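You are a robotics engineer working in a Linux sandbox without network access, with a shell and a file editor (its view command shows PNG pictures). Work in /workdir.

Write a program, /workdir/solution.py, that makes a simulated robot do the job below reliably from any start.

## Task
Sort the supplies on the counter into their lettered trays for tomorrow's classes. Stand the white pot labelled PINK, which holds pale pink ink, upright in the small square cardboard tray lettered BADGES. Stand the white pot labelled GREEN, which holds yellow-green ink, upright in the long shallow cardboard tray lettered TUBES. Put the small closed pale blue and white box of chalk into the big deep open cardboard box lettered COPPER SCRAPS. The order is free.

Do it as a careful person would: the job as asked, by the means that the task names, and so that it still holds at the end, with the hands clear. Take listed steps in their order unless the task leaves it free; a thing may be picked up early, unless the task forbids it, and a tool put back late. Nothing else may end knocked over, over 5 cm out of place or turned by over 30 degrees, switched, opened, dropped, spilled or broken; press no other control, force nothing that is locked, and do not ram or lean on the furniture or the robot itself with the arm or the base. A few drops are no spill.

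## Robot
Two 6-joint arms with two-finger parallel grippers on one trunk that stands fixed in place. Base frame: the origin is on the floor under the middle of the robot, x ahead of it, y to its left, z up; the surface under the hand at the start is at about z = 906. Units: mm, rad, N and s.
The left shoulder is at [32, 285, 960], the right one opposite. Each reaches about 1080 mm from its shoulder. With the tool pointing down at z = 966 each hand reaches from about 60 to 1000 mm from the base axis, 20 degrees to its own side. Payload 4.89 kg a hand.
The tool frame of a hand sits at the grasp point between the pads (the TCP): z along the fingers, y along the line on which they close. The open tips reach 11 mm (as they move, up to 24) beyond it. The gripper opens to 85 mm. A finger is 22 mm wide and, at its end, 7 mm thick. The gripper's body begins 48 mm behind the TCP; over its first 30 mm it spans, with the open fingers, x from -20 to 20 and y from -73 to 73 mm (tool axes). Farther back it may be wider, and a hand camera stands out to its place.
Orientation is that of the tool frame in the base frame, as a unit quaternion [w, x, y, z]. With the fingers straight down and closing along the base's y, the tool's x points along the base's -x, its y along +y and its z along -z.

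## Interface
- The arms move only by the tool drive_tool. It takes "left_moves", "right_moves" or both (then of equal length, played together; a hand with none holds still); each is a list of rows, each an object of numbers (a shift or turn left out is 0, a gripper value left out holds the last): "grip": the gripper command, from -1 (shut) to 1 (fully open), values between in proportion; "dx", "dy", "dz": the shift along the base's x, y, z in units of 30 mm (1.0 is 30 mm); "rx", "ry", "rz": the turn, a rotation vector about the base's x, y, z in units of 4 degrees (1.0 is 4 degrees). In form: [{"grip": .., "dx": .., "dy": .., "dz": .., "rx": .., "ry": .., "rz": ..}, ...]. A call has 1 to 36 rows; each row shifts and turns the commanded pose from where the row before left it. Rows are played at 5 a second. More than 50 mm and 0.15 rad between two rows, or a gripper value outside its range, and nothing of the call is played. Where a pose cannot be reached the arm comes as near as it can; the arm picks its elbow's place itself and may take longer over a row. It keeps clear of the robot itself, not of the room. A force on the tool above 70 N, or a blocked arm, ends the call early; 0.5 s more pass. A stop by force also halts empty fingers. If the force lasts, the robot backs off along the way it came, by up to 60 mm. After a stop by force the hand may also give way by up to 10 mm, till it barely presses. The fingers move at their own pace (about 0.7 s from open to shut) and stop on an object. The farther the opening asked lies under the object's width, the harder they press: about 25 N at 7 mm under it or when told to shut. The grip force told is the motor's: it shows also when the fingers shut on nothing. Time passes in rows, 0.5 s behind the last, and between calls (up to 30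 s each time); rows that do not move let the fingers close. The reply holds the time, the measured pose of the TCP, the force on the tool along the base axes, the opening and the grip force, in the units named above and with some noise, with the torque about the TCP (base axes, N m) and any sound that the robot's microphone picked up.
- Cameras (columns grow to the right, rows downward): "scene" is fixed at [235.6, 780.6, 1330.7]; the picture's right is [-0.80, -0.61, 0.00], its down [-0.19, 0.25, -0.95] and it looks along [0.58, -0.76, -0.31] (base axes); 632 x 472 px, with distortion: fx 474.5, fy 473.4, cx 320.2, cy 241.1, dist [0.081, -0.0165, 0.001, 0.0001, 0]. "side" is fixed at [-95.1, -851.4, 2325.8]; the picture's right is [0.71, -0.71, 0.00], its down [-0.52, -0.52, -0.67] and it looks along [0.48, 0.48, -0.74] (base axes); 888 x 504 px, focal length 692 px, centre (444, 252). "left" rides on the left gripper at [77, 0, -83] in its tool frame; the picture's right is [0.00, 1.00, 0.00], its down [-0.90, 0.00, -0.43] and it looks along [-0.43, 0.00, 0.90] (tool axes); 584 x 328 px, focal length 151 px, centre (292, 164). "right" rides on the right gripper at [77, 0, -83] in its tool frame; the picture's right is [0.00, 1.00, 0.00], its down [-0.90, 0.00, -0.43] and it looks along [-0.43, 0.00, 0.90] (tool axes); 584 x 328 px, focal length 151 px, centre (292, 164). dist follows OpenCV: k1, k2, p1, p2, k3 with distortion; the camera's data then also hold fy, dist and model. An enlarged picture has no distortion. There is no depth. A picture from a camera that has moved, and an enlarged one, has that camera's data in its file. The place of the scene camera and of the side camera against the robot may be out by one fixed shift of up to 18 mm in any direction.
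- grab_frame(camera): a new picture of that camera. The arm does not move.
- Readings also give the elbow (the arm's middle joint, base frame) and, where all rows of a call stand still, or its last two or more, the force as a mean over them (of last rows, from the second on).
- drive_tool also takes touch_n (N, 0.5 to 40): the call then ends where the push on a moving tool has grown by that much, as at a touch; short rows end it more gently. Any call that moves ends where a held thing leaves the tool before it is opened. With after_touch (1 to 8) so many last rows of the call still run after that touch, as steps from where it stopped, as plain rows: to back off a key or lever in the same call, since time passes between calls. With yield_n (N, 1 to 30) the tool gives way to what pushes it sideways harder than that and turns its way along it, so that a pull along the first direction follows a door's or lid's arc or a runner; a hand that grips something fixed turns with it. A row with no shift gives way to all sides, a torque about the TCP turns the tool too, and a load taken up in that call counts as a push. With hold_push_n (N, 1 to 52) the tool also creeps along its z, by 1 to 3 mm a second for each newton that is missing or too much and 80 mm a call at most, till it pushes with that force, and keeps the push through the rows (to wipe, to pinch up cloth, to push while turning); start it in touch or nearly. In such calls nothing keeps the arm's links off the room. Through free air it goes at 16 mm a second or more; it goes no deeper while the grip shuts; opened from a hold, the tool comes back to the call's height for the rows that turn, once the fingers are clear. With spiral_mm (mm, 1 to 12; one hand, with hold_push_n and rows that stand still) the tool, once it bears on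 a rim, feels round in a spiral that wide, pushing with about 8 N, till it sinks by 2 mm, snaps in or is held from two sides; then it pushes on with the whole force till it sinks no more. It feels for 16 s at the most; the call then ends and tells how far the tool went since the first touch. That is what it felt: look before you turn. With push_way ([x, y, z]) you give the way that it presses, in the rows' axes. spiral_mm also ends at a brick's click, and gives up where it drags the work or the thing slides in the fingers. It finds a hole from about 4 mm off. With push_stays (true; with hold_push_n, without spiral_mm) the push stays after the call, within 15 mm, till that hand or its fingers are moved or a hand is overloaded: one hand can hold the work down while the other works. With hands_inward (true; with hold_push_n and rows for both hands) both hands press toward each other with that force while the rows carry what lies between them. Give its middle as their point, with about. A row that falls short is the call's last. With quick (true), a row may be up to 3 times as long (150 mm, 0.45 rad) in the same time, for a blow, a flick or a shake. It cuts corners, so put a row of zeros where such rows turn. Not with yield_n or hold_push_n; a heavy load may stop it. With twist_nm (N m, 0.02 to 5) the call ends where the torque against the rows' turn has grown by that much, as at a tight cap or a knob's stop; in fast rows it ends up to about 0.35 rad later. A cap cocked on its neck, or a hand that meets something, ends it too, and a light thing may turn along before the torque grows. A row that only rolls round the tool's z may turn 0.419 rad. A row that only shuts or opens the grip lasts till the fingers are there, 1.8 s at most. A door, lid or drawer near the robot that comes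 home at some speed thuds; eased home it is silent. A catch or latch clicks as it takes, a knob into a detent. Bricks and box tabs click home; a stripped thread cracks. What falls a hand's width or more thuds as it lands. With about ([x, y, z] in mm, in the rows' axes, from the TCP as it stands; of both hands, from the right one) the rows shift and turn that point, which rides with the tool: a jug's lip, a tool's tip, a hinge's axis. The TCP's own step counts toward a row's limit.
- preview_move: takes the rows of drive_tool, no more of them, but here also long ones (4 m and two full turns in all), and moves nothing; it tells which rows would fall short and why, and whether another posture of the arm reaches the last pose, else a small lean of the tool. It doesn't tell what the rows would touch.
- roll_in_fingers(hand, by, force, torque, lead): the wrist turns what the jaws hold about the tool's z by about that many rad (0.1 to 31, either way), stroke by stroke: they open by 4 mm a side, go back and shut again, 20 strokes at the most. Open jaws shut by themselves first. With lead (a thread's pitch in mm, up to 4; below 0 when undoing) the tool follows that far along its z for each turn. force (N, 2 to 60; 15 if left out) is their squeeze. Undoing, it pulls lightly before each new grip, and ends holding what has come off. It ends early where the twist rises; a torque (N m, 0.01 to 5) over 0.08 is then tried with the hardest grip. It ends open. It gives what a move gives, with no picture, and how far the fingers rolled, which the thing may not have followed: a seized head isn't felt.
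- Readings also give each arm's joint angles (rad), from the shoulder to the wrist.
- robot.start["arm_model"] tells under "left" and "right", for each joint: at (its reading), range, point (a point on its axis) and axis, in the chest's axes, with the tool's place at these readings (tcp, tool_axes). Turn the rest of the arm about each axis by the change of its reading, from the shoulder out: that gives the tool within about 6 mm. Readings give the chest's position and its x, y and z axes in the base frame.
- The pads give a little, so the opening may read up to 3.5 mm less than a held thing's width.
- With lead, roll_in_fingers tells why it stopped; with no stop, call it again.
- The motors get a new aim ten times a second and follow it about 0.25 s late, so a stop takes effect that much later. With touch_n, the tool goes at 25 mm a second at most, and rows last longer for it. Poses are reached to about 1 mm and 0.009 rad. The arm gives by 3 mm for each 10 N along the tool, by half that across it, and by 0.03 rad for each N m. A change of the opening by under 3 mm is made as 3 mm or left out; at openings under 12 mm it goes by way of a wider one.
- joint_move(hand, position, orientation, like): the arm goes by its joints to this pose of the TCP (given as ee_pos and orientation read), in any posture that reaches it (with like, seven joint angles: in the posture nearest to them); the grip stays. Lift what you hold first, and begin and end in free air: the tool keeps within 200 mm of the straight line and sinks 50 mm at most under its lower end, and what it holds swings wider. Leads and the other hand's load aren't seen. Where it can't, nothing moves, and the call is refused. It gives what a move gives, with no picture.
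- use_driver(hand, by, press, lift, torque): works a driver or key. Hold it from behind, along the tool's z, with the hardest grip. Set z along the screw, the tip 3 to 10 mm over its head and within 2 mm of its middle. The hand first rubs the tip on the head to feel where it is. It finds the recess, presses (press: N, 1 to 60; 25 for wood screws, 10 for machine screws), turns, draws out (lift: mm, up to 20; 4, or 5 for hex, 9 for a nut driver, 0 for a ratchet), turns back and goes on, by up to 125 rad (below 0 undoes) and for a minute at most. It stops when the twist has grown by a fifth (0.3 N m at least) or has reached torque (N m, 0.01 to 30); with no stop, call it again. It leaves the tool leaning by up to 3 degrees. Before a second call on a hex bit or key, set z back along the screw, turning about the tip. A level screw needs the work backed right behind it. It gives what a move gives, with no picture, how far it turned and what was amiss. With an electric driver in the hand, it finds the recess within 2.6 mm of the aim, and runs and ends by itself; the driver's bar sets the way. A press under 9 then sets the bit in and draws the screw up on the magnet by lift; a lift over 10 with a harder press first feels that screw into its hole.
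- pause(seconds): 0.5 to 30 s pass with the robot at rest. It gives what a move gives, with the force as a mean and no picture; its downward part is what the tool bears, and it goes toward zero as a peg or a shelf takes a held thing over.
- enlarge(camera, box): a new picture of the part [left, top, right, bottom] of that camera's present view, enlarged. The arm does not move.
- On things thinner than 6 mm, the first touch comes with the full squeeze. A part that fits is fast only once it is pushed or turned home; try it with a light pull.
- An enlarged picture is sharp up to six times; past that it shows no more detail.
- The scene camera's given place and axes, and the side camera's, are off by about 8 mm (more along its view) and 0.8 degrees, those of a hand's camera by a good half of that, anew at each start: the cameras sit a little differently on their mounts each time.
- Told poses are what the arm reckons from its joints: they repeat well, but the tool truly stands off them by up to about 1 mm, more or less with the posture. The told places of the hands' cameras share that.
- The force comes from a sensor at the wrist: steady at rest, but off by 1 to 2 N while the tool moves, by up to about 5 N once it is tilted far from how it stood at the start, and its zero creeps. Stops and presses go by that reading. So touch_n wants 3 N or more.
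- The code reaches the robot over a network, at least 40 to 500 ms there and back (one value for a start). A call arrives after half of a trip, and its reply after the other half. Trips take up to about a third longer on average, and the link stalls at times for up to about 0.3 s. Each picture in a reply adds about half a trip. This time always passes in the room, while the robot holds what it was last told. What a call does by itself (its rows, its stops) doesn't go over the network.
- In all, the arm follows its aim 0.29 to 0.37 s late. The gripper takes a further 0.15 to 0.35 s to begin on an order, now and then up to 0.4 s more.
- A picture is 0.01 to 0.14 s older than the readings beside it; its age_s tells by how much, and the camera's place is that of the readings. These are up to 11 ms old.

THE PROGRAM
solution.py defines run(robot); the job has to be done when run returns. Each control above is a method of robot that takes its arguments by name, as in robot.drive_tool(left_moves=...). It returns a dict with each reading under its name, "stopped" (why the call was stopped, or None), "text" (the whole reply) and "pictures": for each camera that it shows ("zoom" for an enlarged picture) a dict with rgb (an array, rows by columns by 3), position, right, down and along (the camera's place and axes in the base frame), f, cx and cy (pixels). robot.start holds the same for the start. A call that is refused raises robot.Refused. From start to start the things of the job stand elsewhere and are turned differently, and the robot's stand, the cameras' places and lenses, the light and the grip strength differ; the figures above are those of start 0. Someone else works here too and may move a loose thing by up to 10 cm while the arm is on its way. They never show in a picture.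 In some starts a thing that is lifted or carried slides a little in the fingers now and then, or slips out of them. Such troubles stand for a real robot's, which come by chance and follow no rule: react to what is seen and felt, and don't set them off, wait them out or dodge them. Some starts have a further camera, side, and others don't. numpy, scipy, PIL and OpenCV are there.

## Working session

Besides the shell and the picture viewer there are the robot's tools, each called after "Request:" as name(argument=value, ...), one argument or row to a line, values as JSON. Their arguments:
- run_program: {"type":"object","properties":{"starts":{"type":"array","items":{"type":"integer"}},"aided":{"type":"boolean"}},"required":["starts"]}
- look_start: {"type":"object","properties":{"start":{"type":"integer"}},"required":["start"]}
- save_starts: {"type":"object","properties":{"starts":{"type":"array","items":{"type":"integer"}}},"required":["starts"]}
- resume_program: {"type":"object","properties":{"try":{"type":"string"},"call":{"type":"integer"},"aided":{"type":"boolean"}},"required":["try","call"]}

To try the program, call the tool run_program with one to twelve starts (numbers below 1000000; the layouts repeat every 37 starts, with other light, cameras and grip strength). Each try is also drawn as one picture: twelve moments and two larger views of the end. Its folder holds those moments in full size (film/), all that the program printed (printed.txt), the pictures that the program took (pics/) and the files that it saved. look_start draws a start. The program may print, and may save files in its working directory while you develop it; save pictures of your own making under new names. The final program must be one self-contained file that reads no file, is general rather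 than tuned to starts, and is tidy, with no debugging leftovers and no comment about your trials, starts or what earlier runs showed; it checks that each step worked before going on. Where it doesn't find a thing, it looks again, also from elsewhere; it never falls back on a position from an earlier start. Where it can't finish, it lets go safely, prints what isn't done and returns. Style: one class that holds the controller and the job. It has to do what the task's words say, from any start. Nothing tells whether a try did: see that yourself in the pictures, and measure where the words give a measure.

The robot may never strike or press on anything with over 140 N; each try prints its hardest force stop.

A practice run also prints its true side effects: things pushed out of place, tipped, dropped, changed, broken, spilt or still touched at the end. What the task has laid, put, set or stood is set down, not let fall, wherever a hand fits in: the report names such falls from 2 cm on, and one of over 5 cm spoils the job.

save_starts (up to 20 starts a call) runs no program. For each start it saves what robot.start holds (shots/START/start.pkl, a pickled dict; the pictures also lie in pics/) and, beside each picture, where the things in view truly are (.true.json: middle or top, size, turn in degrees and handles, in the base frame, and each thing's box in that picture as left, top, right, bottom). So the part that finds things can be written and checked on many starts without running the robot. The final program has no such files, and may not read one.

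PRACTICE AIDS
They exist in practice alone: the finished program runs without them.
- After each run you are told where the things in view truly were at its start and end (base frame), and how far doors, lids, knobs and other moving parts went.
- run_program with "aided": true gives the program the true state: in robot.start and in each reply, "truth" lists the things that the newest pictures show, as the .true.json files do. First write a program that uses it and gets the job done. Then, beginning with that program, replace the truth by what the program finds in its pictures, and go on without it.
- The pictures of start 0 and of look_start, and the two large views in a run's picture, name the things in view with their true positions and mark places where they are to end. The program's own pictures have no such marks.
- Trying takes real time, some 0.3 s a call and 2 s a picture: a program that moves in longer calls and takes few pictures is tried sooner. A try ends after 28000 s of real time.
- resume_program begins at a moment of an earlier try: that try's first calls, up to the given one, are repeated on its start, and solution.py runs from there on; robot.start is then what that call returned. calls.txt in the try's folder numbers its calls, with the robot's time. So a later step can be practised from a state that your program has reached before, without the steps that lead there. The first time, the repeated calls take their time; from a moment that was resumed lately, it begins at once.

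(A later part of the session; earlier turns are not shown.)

```bash
cd /workdir; cat > dev/mont.py <<'E'
import sys,cv2,numpy as np
def mont(files,out,cols=3,scale=1.0,labels=None):
    ims=[cv2.imread(f) if isinstance(f,str) else f for f in files]
    ims=[cv2.resize(i,None,fx=scale,fy=scale,interpolation=cv2.INTER_AREA if scale<1 else cv2.INTER_CUBIC) if scale!=1 else i for i in ims]
    h=max(i.shape[0] for i in ims);w=max(i.shape[1] for i in ims)
    rows=(len(ims)+cols-1)//cols
    M=np.zeros((rows*h,cols*w,3),np.uint8)
    for k,i in enumerate(ims):
        r,c=divmod(k,cols);M[r*h:r*h+i.shape[0],c*w:c*w+i.shape[1]]=i
        lab=labels[k] if labels else (files[k] if isinstance(files[k],str) else str(k))
        cv2.putText(M,lab[-40:],(c*w+3,r*h+14),0,0.45,(0,255,255),1)
    cv2.imwrite(out,M)
if __name__=='__main__':
    mont(sys.argv[4:],sys.argv[1],int(sys.argv[2]),float(sys.argv[3]))
E
python3 dev/mont.py dev/m1.png 3 1 shots/{1,2,3,4,5,6,7,8,9}/pics/000_scene.png; python3 dev/mont.py dev/m2.png 2 1 shots/{1,2,3,4,5,6}/pics/000_side.png;  python3 dev/mont.py dev/m3.png 3 1 shots/{1,2,3,4,5,6}/pics/000_{left,right}.png
```

```text
(no output)
```

View /workdir/dev/m1.png

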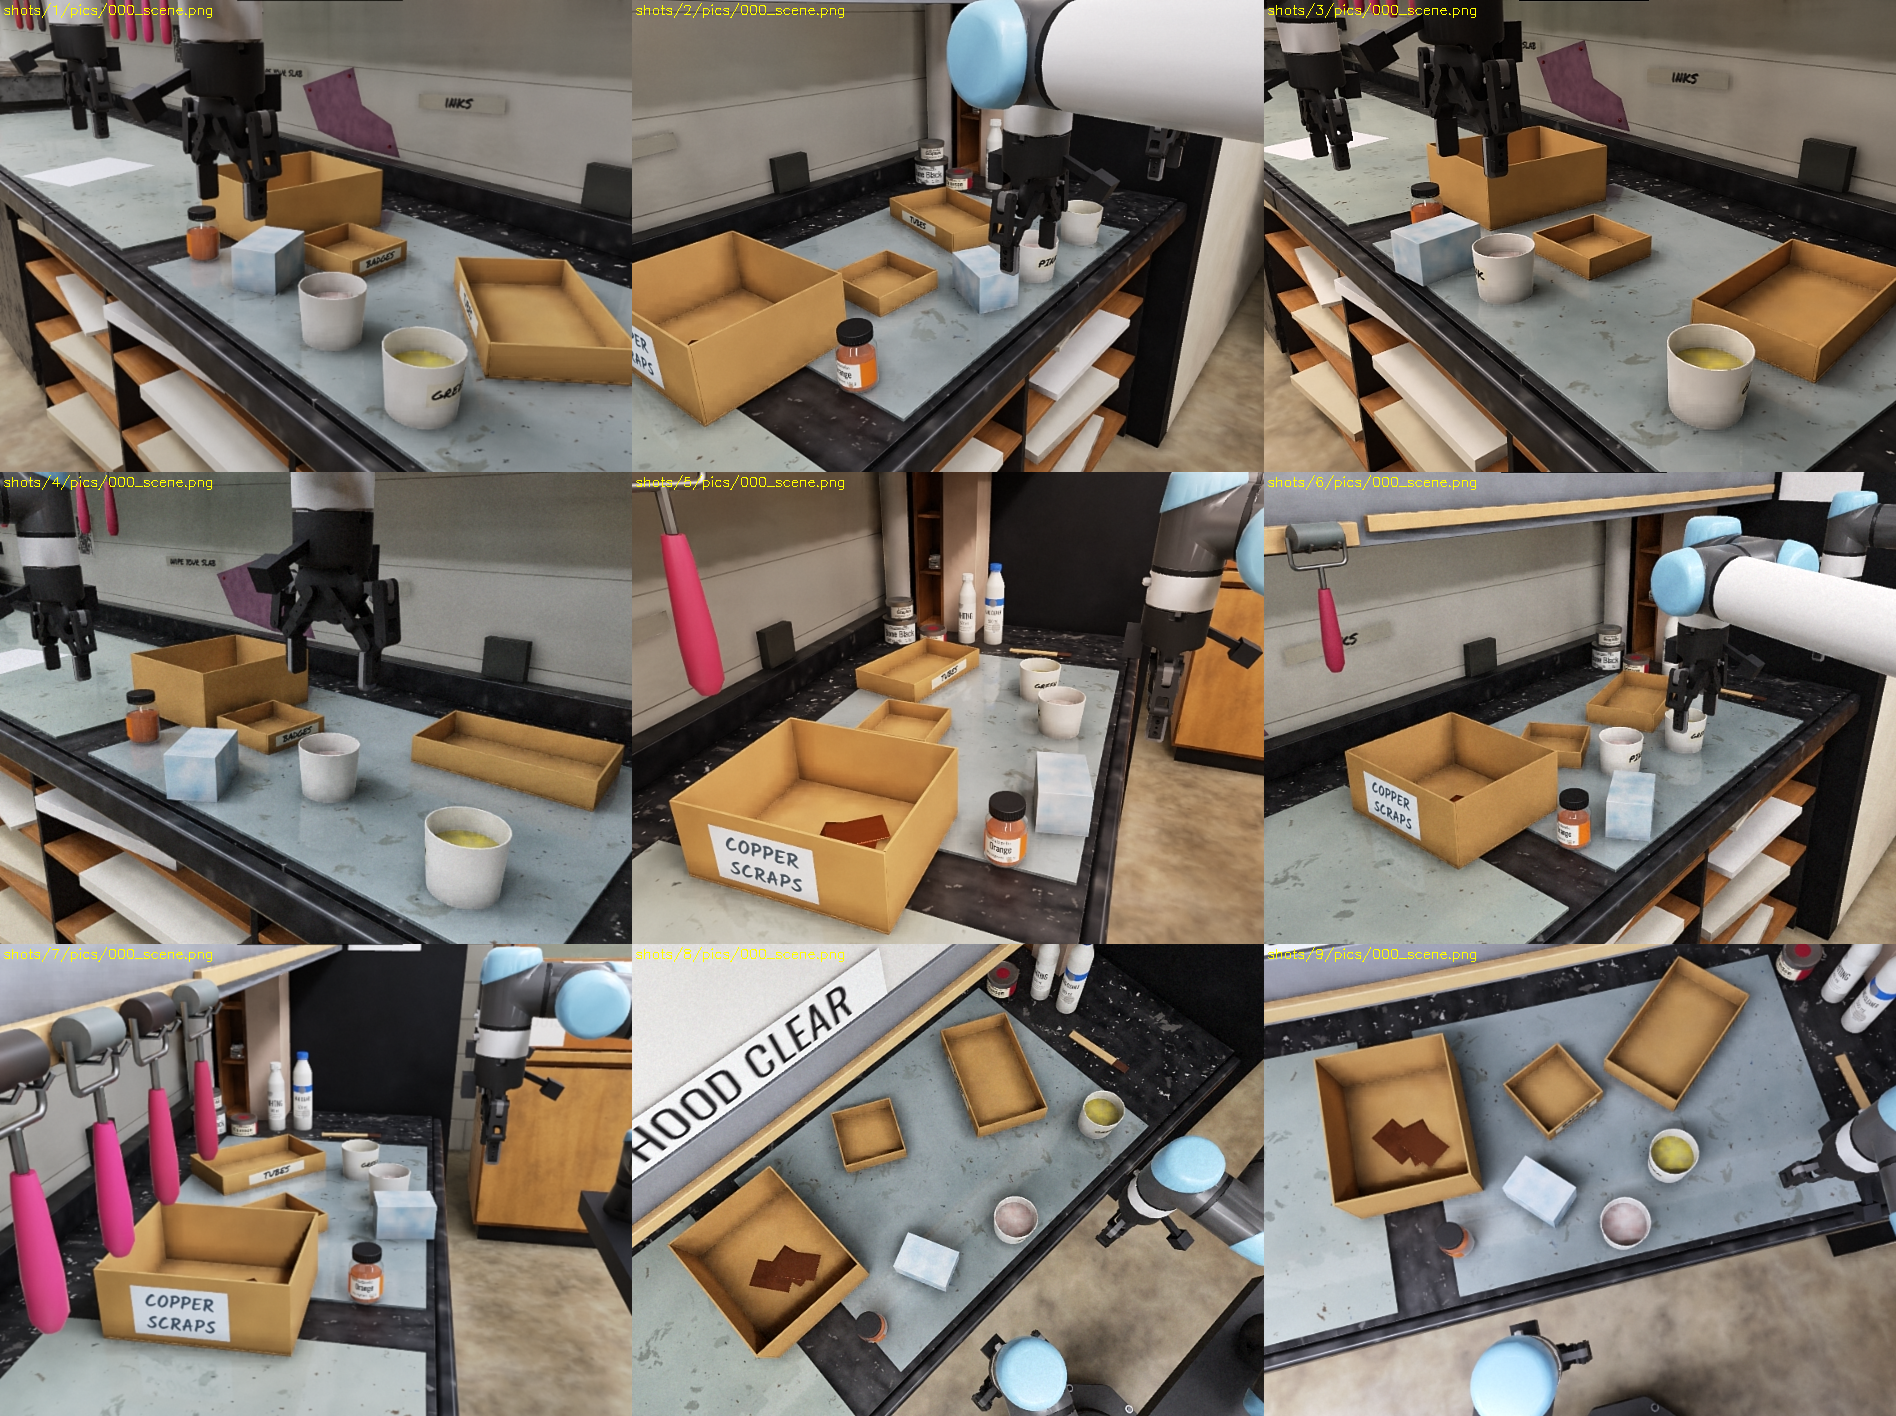

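View /workdir/dev/m2.png

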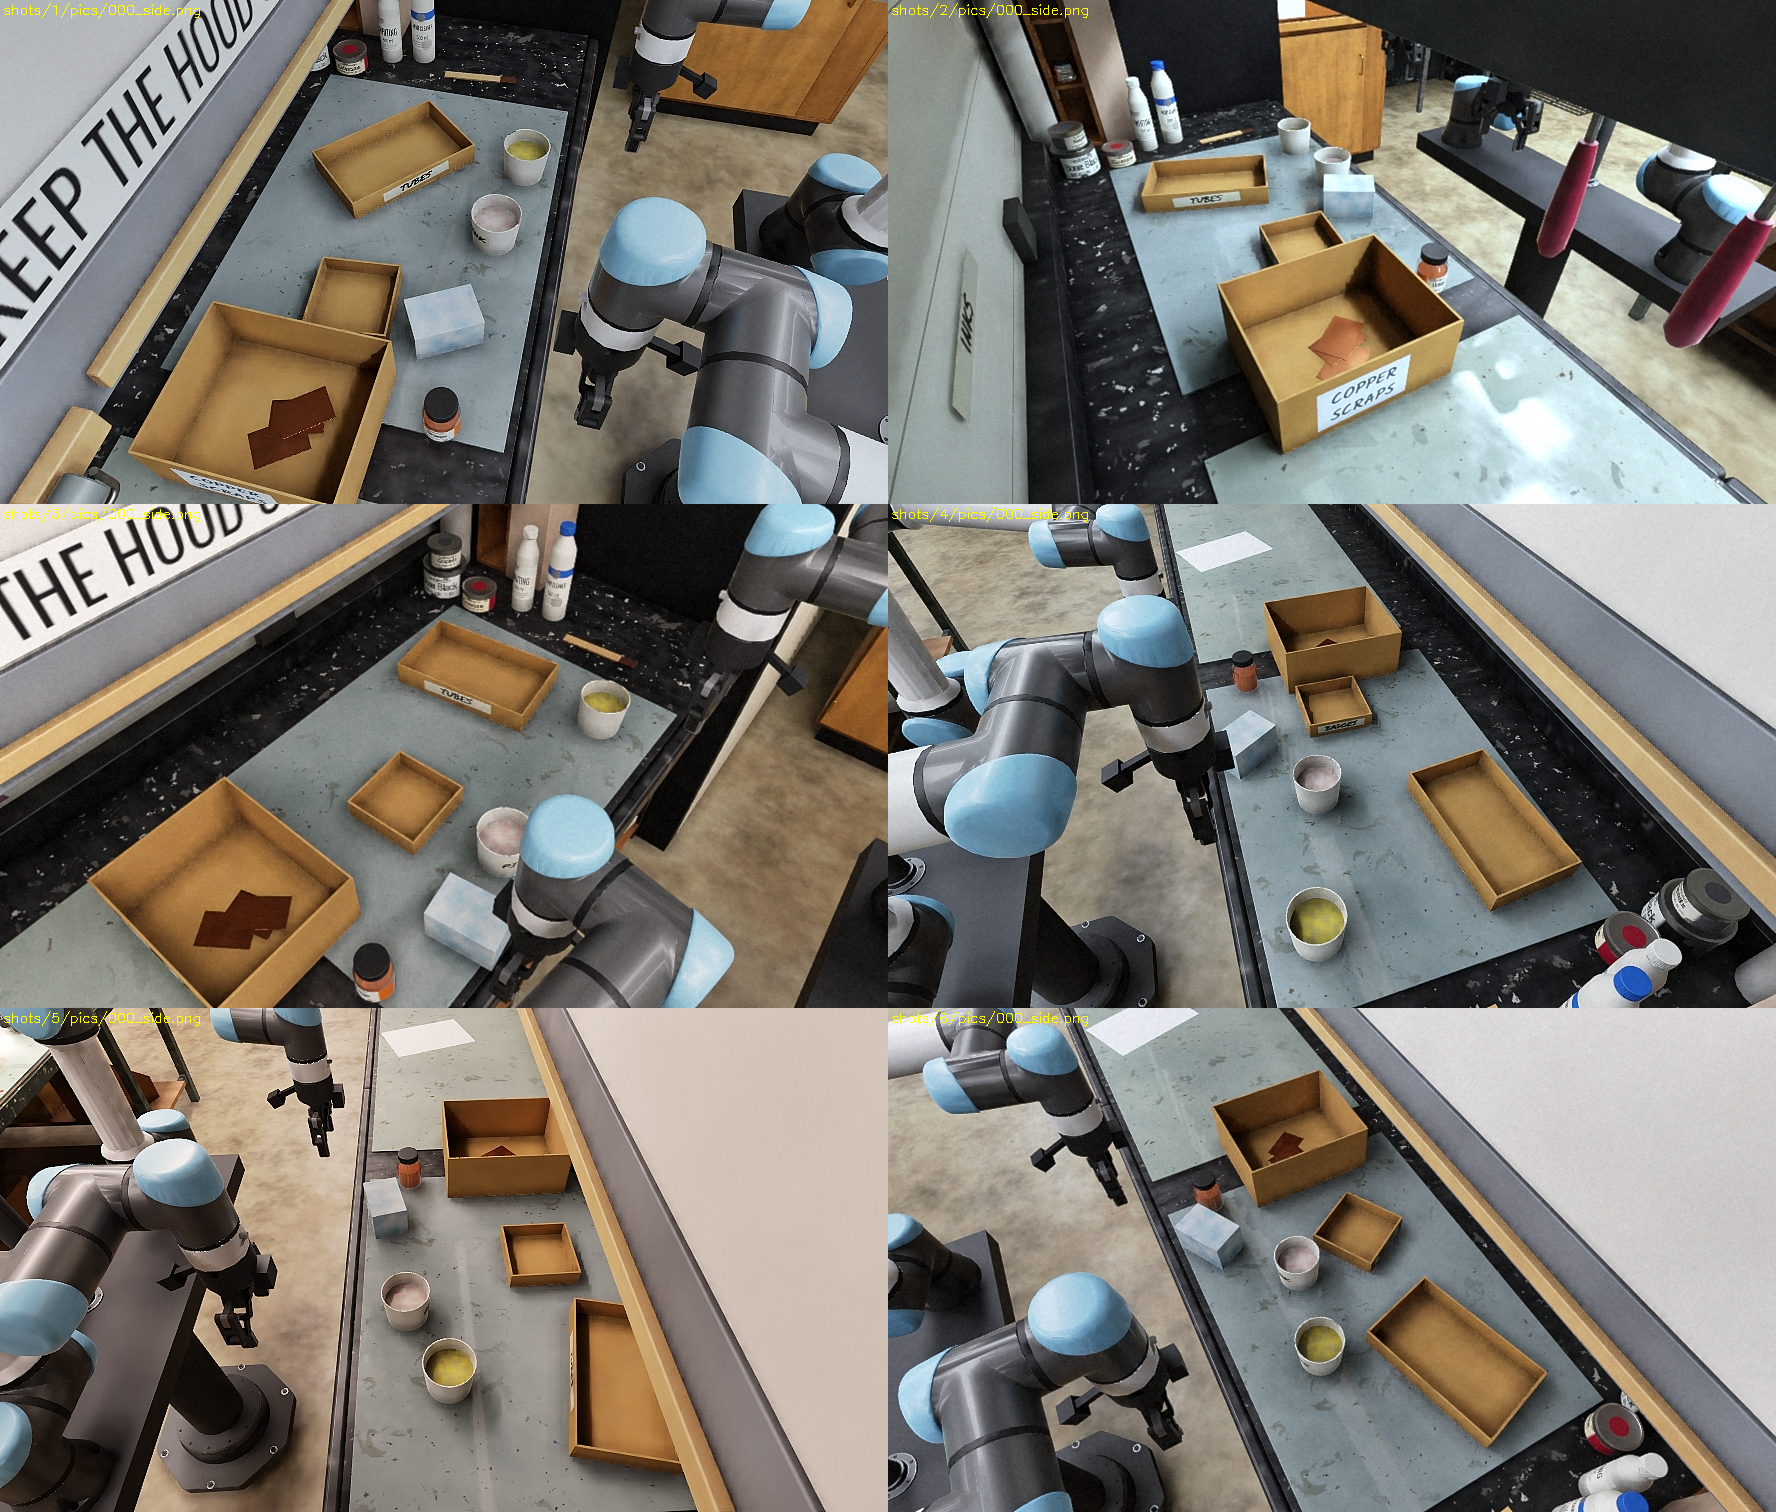

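View /workdir/dev/m3.png

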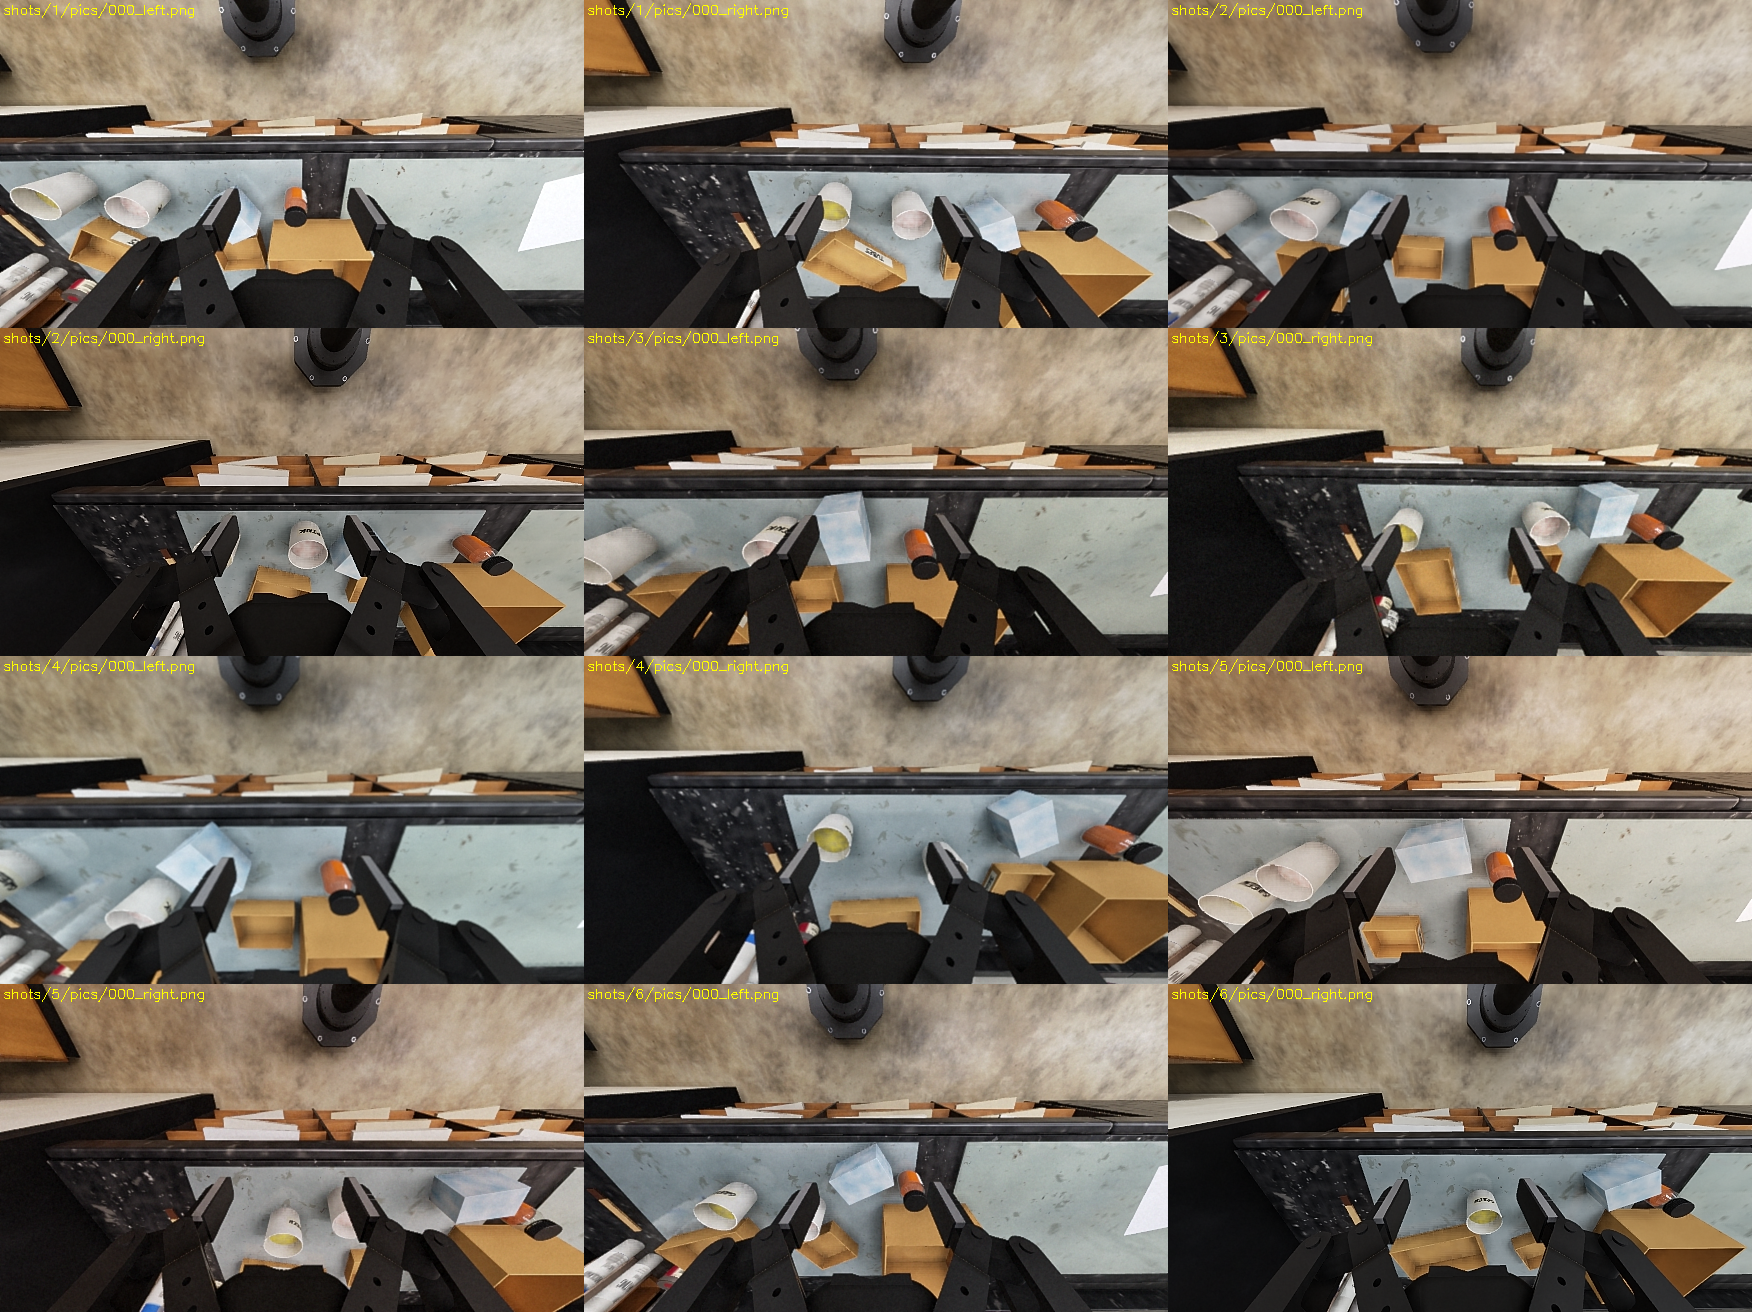

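```bash
cd /workdir; cat > dev/tri.py <<'E'
import pickle,numpy as np,cv2
def ray(p,u,v):
    K=np.array([[p['f'],0,p['cx']],[0,p.get('fy',p['f']),p['cy']],[0,0,1]])
    x,y=cv2.undistortPoints(np.array([[[u,v]]],float),K,np.array(p.get('dist',np.zeros(5)),float))[0,0]
    return np.array(p['position']),x*np.array(p['right'])+y*np.array(p['down'])+np.array(p['along'])
def P(s,c): return pickle.load(open(f'shots/{s}/start.pkl','rb'))['pictures'][c]
if __name__=='__main__':
    rs=[ray(P(6,'scene'),104,50),ray(P(6,'scene'),536,21),ray(P(6,'side'),432,2),ray(P(6,'side'),887,422),ray(P(0,'side'),880,310),ray(P(9,'scene'),200,32)]
    A=[];b=[]
    for o,d in rs:
        n=np.array([d[2],-d[0]]);n/=np.linalg.norm(n);A.append(n);b.append(n@o[[0,2]])
    x=np.linalg.lstsq(np.array(A),np.array(b),rcond=None)[0];print(x,np.array(A)@x-b)
E
python3 dev/tri.py
cat > solution.py <<'E'
import numpy as np, pickle, time
def run(robot):
    s=robot.start
    print(s.get('truth'))
    print([a for a in dir(robot) if not a.startswith('_')])
    t=time.time()
    r=robot.enlarge(camera='scene',box=[260,0,460,200]); print(r['text'],{k:(v if k!='rgb' else v.shape) for k,v in r['pictures']['zoom'].items()},time.time()-t)
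    r=robot.enlarge(camera='scene',box=[410,320,530,450]); print({k:(v if k!='rgb' else v.shape) for k,v in r['pictures']['zoom'].items()})
    r=robot.enlarge(camera='right',box=[0,0,584,328]); print({k:(v if k!='rgb' else v.shape) for k,v in r['pictures']['zoom'].items()})
    r=robot.enlarge(camera='right',box=[146,100,438,264]); print({k:(v if k!='rgb' else v.shape) for k,v in r['pictures']['zoom'].items()})
    r=robot.grab_frame(camera='right'); print(r.keys(), r['text'])
    r=robot.preview_move(right_moves=[{'dx':10,'ry':-10},{'dx':5},{'dx':5}]); print(r)
    t=time.time()
    r=robot.drive_tool(right_moves=[{'dx':0.5,'ry':-0.5}]*10); print(r.keys(), r['text'], r['pictures'].keys(),time.time()-t)
    r=robot.pause(seconds=0.5); print(r.keys(), r['text'])
E
```

```text
[ 921.54014562 1436.67697953] [ 15.96779934 -14.20312517  -8.09816704  36.24787102 -23.10874754
  -6.1995154 ]
```

Request:
run_program(
  starts=[4],
  aided=true,
)

```text
start 4: the program ran to its end; ended at 5 s after 8 calls; force stops 0; side effects: none; picture: runs/002_start4/film.png
truly, at the start (base frame, mm): mixing pot middle [775.0, -147.0, 946.0], turned 160.0 degrees; badge box top [886.0, 99.0, 910.0], turned -2.0 degrees; mixing pot middle [690.0, -428.0, 946.0], turned -173.0 degrees; tube box top [1063.0, -322.0, 910.0], turned 95.0 degrees; chalk box middle [658.0, 17.0, 943.0], turned -147.0 degrees; pigment jar middle [705.0, 261.0, 953.0], turned 180.0 degrees; badge box middle [886.0, 99.0, 926.0], turned -2.0 degrees
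truly, at the end (base frame, mm): mixing pot middle [775.0, -147.0, 946.0], turned 160.0 degrees; badge box top [886.0, 99.0, 910.0], turned -2.0 degrees; mixing pot middle [690.0, -428.0, 946.0], turned -173.0 degrees; tube box top [1063.0, -322.0, 910.0], turned 95.0 degrees; chalk box middle [658.0, 17.0, 943.0], turned -147.0 degrees; pigment jar middle [705.0, 261.0, 953.0], turned 180.0 degrees; badge box middle [886.0, 99.0, 926.0], turned -2.0 degrees; stirring stick middle [830.0, -630.0, 902.0], turned -175.0 degrees; tube box middle [1063.0, -322.0, 931.0], turned 95.0 degrees
_top_z': [906.0, 946.0]}], 'pictures': {}}
dict_keys(['stopped', 'text', 'time', 'left_ee_pos', 'left_orientation', 'left_ft_force', 'left_wrist_torque', 'left_opening', 'left_grasp_force', 'left_joint angles', 'left_elbow', 'right_ee_pos', 'right_orientation', 'right_ft_force', 'right_wrist_torque', 'right_opening', 'right_grasp_force', 'right_joint angles', 'right_elbow', "right joints allow a turn about the tool's z of", 'chest position', 'chest axes', 'truth', 'pictures']) time: 3.5
left_ee_pos: [533.5, 172.7, 1096.6]
left_orientation: [0.0, 0.002, 1.0, 0.001]
left_ft_force: [0.6, 0.5, -0.8]
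left_wrist_torque: [-0.06, 0.09, -0.03]
left_opening: 85.2
left_grasp_force: 0.1
left_joint angles: [0.229, 0.066, 0.0, 1.621, 1.686, 1.573, 0.225]
left_elbow: [86.0, 406.9, 1383.9]
right_ee_pos: [716.3, -324.7, 1176.9]
right_orientation: [0.174, 0.0, 0.985, -0.002]
right_ft_force: [0.4, -0.1, -0.2]
right_wrist_torque: [0.02, 0.04, -0.04]
right_opening: 85.2
right_grasp_force: 0.0
right_joint angles: [-0.066, 0.188, 0.0, 1.401, 1.939, 1.552, -0.061]
right_elbow: [140.0, -418.0, 1377.1]
right joints allow a turn about the tool's z of: [2.967, -2.967]
chest position: [0.0, -0.1, 960.2]
chest axes: [[1.0, 0.0, 0.0], [0.0, 1.0, 0.0], [0.0, 0.0, 1.0]] dict_keys([]) 3.9196746349334717
dict_keys(['stopped', 'text', 'time', 'left_ee_pos', 'left_orientation', 'left_ft_force', 'left_mean force', 'left_wrist_torque', 'left_opening', 'left_grasp_force', 'left_joint angles', 'left_elbow', 'right_ee_pos', 'right_orientation', 'right_ft_force', 'right_mean force', 'right_wrist_torque', 'right_opening', 'right_grasp_force', 'right_joint angles', 'right_elbow', 'chest position', 'chest axes', 'truth', 'pictures']) time: 4.5
left_ee_pos: [533.6, 172.7, 1096.5]
left_orientation: [0.0, 0.002, 1.0, 0.001]
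left_ft_force: [0.4, 0.4, -0.4]
left_mean force: [0.32, 0.33, -0.63]
left_wrist_torque: [-0.05, 0.07, -0.03]
left_opening: 85.2
left_grasp_force: 0.0
left_joint angles: [0.229, 0.066, 0.0, 1.621, 1.686, 1.573, 0.225]
left_elbow: [86.0, 406.9, 1383.9]
right_ee_pos: [716.2, -324.9, 1176.9]
right_orientation: [0.174, 0.0, 0.985, -0.002]
right_ft_force: [0.2, 0.1, 0.1]
right_mean force: [0.13, 0.17, 0.11]
right_wrist_torque: [0.0, 0.02, -0.05]
right_opening: 85.2
right_grasp_force: 0.1
right_joint angles: [-0.066, 0.188, 0.0, 1.401, 1.941, 1.552, -0.063]
right_elbow: [140.0, -417.8, 1378.1]
chest position: [0.0, -0.1, 960.2]
chest axes: [[1.0, 0.0, 0.0], [0.0, 1.0, 0.0], [0.0, 0.0, 1.0]]
```

```bash
cd /workdir; ls -R runs/002_start4; cat runs/002_start4/calls.txt; grep -v "^left_\|^right_\|^chest" runs/002_start4/printed.txt | cut -c1-900
```

```text
runs/002_start4:
calls.txt
film
film.png
pics
printed.txt
solution.py

runs/002_start4/film:
00_0s.png
01_0s.png
02_0s.png
03_0s.png
04_0s.png
05_0s.png
06_5s.png
07_5s.png
08_5s.png
09_5s.png
10_5s.png
11_5s.png

runs/002_start4/pics:
000_left.json
000_left.png
000_right.json
000_right.png
000_scene.json
000_scene.png
000_side.json
000_side.png
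001_zoom.json
001_zoom.png
002_zoom.json
002_zoom.png
003_zoom.json
003_zoom.png
004_zoom.json
004_zoom.png
005_right.json
005_right.png
1 0.1 s enlarge
2 0.2 s enlarge
3 0.3 s enlarge
4 0.5 s enlarge
5 0.6 s grab_frame
6 0.7 s preview_move
7 3.5 s drive_tool
8 4.5 s pause
[{'name': 'mixing pot', 'centre': [775.0, -147.0, 946.0], 'size': [96.0, 94.0, 80.0], 'yaw': 160.0, 'tilt': 0, 'foot_top_z': [906.0, 986.0]}, {'name': 'badge box', 'top': [886.0, 99.0, 910.0], 'size': [130.0, 130.0], 'yaw': -2.0}, {'name': 'mixing pot', 'centre': [690.0, -428.0, 946.0], 'size': [96.0, 94.0, 80.0], 'yaw': -173.0, 'tilt': 0, 'foot_top_z': [906.0, 986.0]}, {'name': 'tube box', 'top': [1063.0, -322.0, 910.0], 'size': [280.0, 160.0], 'yaw': 95.0}, {'name': 'chalk box', 'centre': [658.0, 17.0, 943.0], 'size': [120.0, 80.0, 75.0], 'yaw': -147.0, 'tilt': 0, 'foot_top_z': [906.0, 981.0]}, {'name': 'pigment jar', 'centre': [705.0, 261.0, 953.0], 'size': [60.0, 60.0, 95.0], 'yaw': 180.0, 'tilt': 0, 'foot_top_z': [906.0, 1001.0]}, {'name': 'badge box', 'centre': [886.0, 99.0, 926.0], 'size': [150.0, 150.0, 40.0], 'yaw': -2.0, 'tilt': 0, 'foot_top_z': [906.0, 946.0]}]
['Refused', 'start']
2.39 times; it has an f, cx and cy of its own {'position': array([ 124.2, -692.2, 1327.5]), 'right': array([ 0.6508, -0.7592,  0.    ]), 'down': array([-0.2547, -0.2183, -0.9421]), 'along': array([ 0.7152,  0.6131, -0.3354]), 'f': 1399.2, 'cx': 221.5, 'cy': 570.2, 'age_s': 0.096, 'rgb': (472, 632, 3)} 0.9185526371002197
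{'position': array([ 124.2, -692.2, 1327.5]), 'right': array([ 0.6508, -0.7592,  0.    ]), 'down': array([-0.2547, -0.2183, -0.9421]), 'along': array([ 0.7152,  0.6131, -0.3354]), 'f': 2150.6, 'cx': -227.6, 'cy': -286.7, 'age_s': 0.106, 'rgb': (472, 632, 3)}
{'position': array([ 489.4, -325.5, 1259.5]), 'right': array([4.e-04, 1.e+00, 2.e-04]), 'down': array([ 9.026e-01, -5.000e-04,  4.307e-01]), 'along': array([ 0.4307,  0.    , -0.9026]), 'f': 151.1, 'cx': 292.0, 'cy': 164.0, 'age_s': 0.097, 'rgb': (328, 584, 3)}
{'position': array([ 489.4, -325.5, 1259.5]), 'right': array([7.e-04, 1.e+00, 1.e-04]), 'down': array([ 9.026e-01, -7.000e-04,  4.307e-01]), 'along': array([ 4.307e-01, -2.000e-04, -9.026e-01]), 'f': 302.3, 'cx': 292.0, 'cy': 128.0, 'age_s': 0.091, 'rgb': (328, 584, 3)}
dict_keys(['stopped', 'text', 'taken', 'truth', 'pictures']) taken
{'stopped': None, 'text': 'right hand would fall short: row 3 (row 3: joint 3 at its end (1 is at the shoulder); short by 124.0 mm and 0.0 rad; no clear posture reaches the last pose from here)', 'right hand would fall short': 'row 3 (row 3: joint 3 at its end (1 is at the shoulder); short by 124.0 mm and 0.0 rad; no clear posture reaches the last pose from here)', 'truth': [{'name': 'mixing pot', 'centre': [775.0, -147.0, 946.0], 'size': [96.0, 94.0, 80.0], 'yaw': 160.0, 'tilt': 0, 'foot_top_z': [906.0, 986.0]}, {'name': 'badge box', 'top': [886.0, 99.0, 910.0], 'size': [130.0, 130.0], 'yaw': -2.0}, {'name': 'mixing pot', 'centre': [690.0, -428.0, 946.0], 'size': [96.0, 94.0, 80.0], 'yaw': -173.0, 'tilt': 0, 'foot_top_z': [906.0, 986.0]}, {'name': 'tube box', 'top': [1063.0, -322.0, 910.0], 'size': [280.0, 160.0], 'yaw': 95.0}, {'name': 'chalk box', 'centre': [658.0, 17.0, 943.0], 'size
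dict_keys(['stopped', 'text', 'time', 'left_ee_pos', 'left_orientation', 'left_ft_force', 'left_wrist_torque', 'left_opening', 'left_grasp_force', 'left_joint angles', 'left_elbow', 'right_ee_pos', 'right_orientation', 'right_ft_force', 'right_wrist_torque', 'right_opening', 'right_grasp_force', 'right_joint angles', 'right_elbow', "right joints allow a turn about the tool's z of", 'chest position', 'chest axes', 'truth', 'pictures']) time: 3.5
right joints allow a turn about the tool's z of: [2.967, -2.967]
dict_keys(['stopped', 'text', 'time', 'left_ee_pos', 'left_orientation', 'left_ft_force', 'left_mean force', 'left_wrist_torque', 'left_opening', 'left_grasp_force', 'left_joint angles', 'left_elbow', 'right_ee_pos', 'right_orientation', 'right_ft_force', 'right_mean force', 'right_wrist_torque', 'right_opening', 'right_grasp_force', 'right_joint angles', 'right_elbow', 'chest position', 'chest axes', 'truth', 'pictures']) time: 4.5
```

```bash
cd /workdir; python3 dev/mont.py dev/m1.png 2 1 runs/002_start4/pics/00{1,2,3,4}_zoom.png
```

```text
(no output)
```

View /workdir/dev/m1.png

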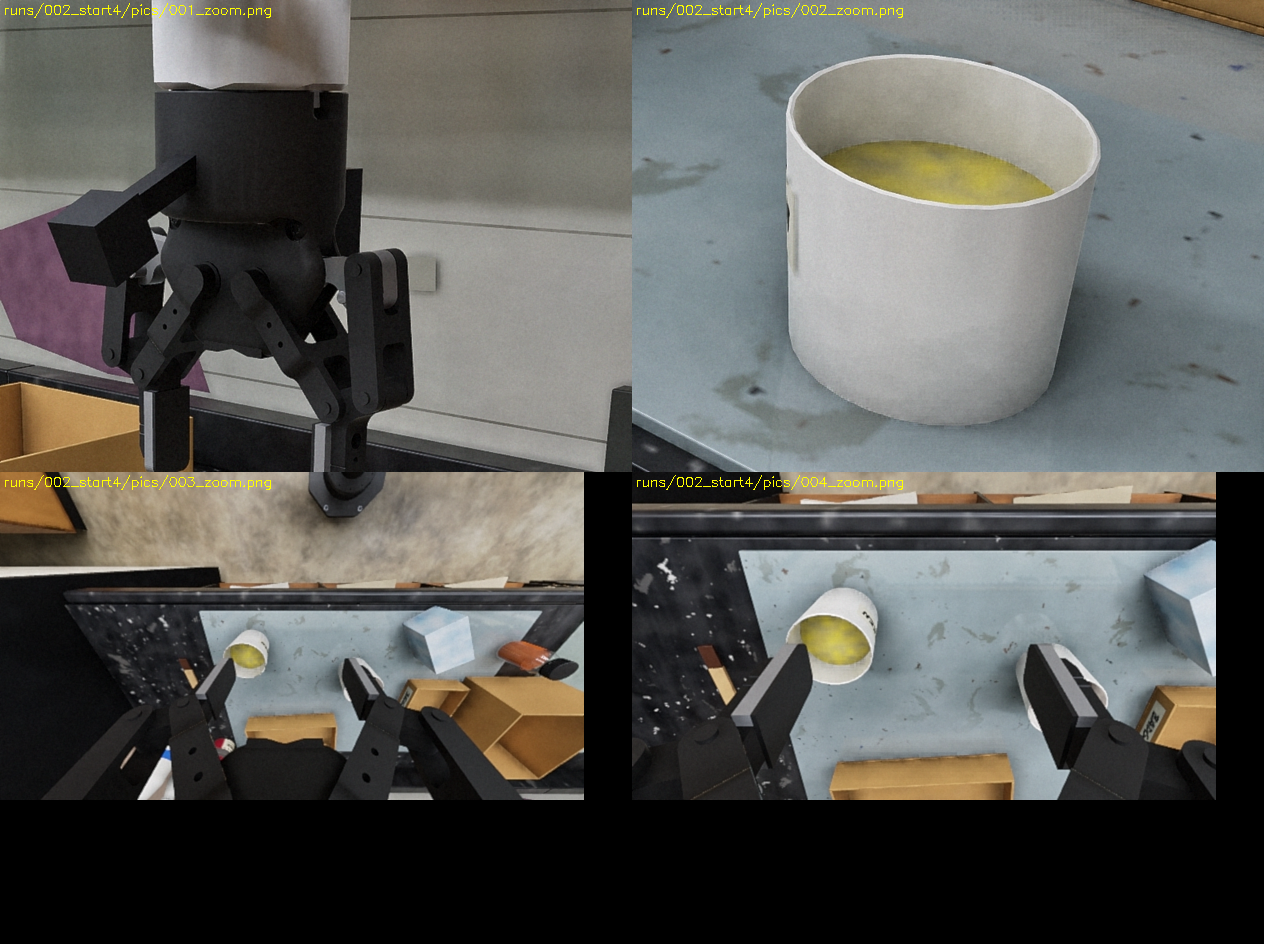

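```bash
cd /workdir; cat > dev/hood.py <<'E'
import pickle,numpy as np,cv2,json
from tri import *
def proj(p,X):
    d=X-np.array(p['position']);z=d@np.array(p['along']);x=d@np.array(p['right'])/z;y=d@np.array(p['down'])/z
    k=p.get('dist',np.zeros(5));r2=x*x+y*y;s=1+k[0]*r2+k[1]*r2*r2
    ok=(z>10)&(r2<1.5)
    return p['cx']+p['f']*(x*s+2*k[2]*x*y+k[3]*(r2+2*x*x)),p['cy']+p.get('fy',p['f'])*(y*s+k[2]*(r2+2*y*y)+2*k[3]*x*y),ok
xs=np.arange(700,1400,2.);zs=np.arange(1800,1200,-2.)
X,Z=np.meshgrid(xs,zs);acc=np.zeros(X.shape+(3,));n=np.zeros(X.shape);wood=np.zeros(X.shape)
for s in range(20):
    if s in(2,13,16):continue
    for c in('scene','side'):
        p=P(s,c);im=p['rgb'];hsv=cv2.cvtColor(im,cv2.COLOR_RGB2HSV);m=((hsv[...,0]>10)&(hsv[...,0]<25)&(hsv[...,1]>70)&(hsv[...,2]>120)).astype(np.float32)
        w=0;k=0
        for y in range(-500,301,100):
            u,v,ok=proj(p,np.stack([X,X*0+y,Z],-1));ok&=(u>0)&(v>0)&(u<im.shape[1]-1)&(v<im.shape[0]-1)
            w=w+cv2.remap(m,u.astype('f4'),v.astype('f4'),1)*ok;k=k+ok
        wood+=w/np.maximum(k,1)*(k>0);n+=k>0
r=wood/np.maximum(n,8);i=np.unravel_index(r.argmax(),r.shape);print(X[i],Z[i],r[i]);mm=r>0.8*r.max();print(X[mm].min(),X[mm].max(),Z[mm].min(),Z[mm].max())
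p=json.load(open('runs/002_start4/pics/002_zoom.json'))
im=cv2.imread('runs/002_start4/pics/002_zoom.png')
from scipy.optimize import least_squares
rim=[(787-632,115),(900-632,55),(1099-632,150),(975-632,209),(850-632,178),(1030-632,80),(1070-632,191),(820-632,69)]
bot=[(792-632,345),(850-632,399),(900-632,418),(960-632,425),(1020-632,412),(1047-632,390)]
ink=[(826-632,153),(870-632,143),(920-632,141),(980-632,152),(1030-632,172)]
def hit(u,v,z):
    o,d=ray(p,u,v);return (o+d*(z-o[2])/d[2])[:2]
def res(q):
    return [np.linalg.norm(hit(*a,986)-q[:2])-q[2] for a in rim]+[np.linalg.norm(hit(*a,906)-q[:2])-q[3] for a in bot]+[np.linalg.norm(hit(*a,q[4])-q[:2])-(q[3]+(q[2]-q[3])*(q[4]-906)/80-2) for a in ink]
o=least_squares(res,[690,-428,47,43,960]);print(o.x,o.fun.round(1))
E
PYTHONPATH=dev python3 dev/hood.py
```

```text
Traceback (most recent call last):
  File "/workdir/dev/hood.py", line 1, in <module>
    import pickle,numpy as np,cv2,json
ModuleNotFoundError: No module named 'cv2'
```

```bash
cd /workdir; echo $PYTHONPATH; python3 dev/hood.py
```

```text
886.0 1462.0 0.6294445815686049
862.0 924.0 1420.0 1480.0
[ 672.68096474 -439.59020979   46.1420977    40.09717133  956.06560688] [ 0.7 -1.2  0.3  0.3 -1.  -1.1  0.7  0.9  1.  -1.2 -1.  -0.4  0.4  1.
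  1.4 -0.4 -0.5 -0.5  0.5]
```

```bash
cd /workdir; cat >> dev/hood.py <<'E'
from mont import mont
ims=[]
for s,c in [(6,'scene'),(7,'scene'),(9,'scene'),(10,'scene'),(11,'scene'),(14,'scene')]:
    p=P(s,c);im=p['rgb'][...,::-1].copy()
    for (x,z,col) in[(886,1462,(0,0,255)),(1000,1462,(0,255,0)),(1000,1400,(255,0,0))]:
        Y=np.arange(-800,1000,20.);u,v,ok=proj(p,np.stack([Y*0+x,Y,Y*0+z],-1))
        for a,b,y in zip(u[ok],v[ok],Y[ok]):
            cv2.circle(im,(int(a),int(b)),1 if y%200 else 3,col,-1)
    ims.append(im)
mont(ims,'dev/m1.png',3)
E
python3 dev/hood.py >/dev/null
```

```text
(no output)
```

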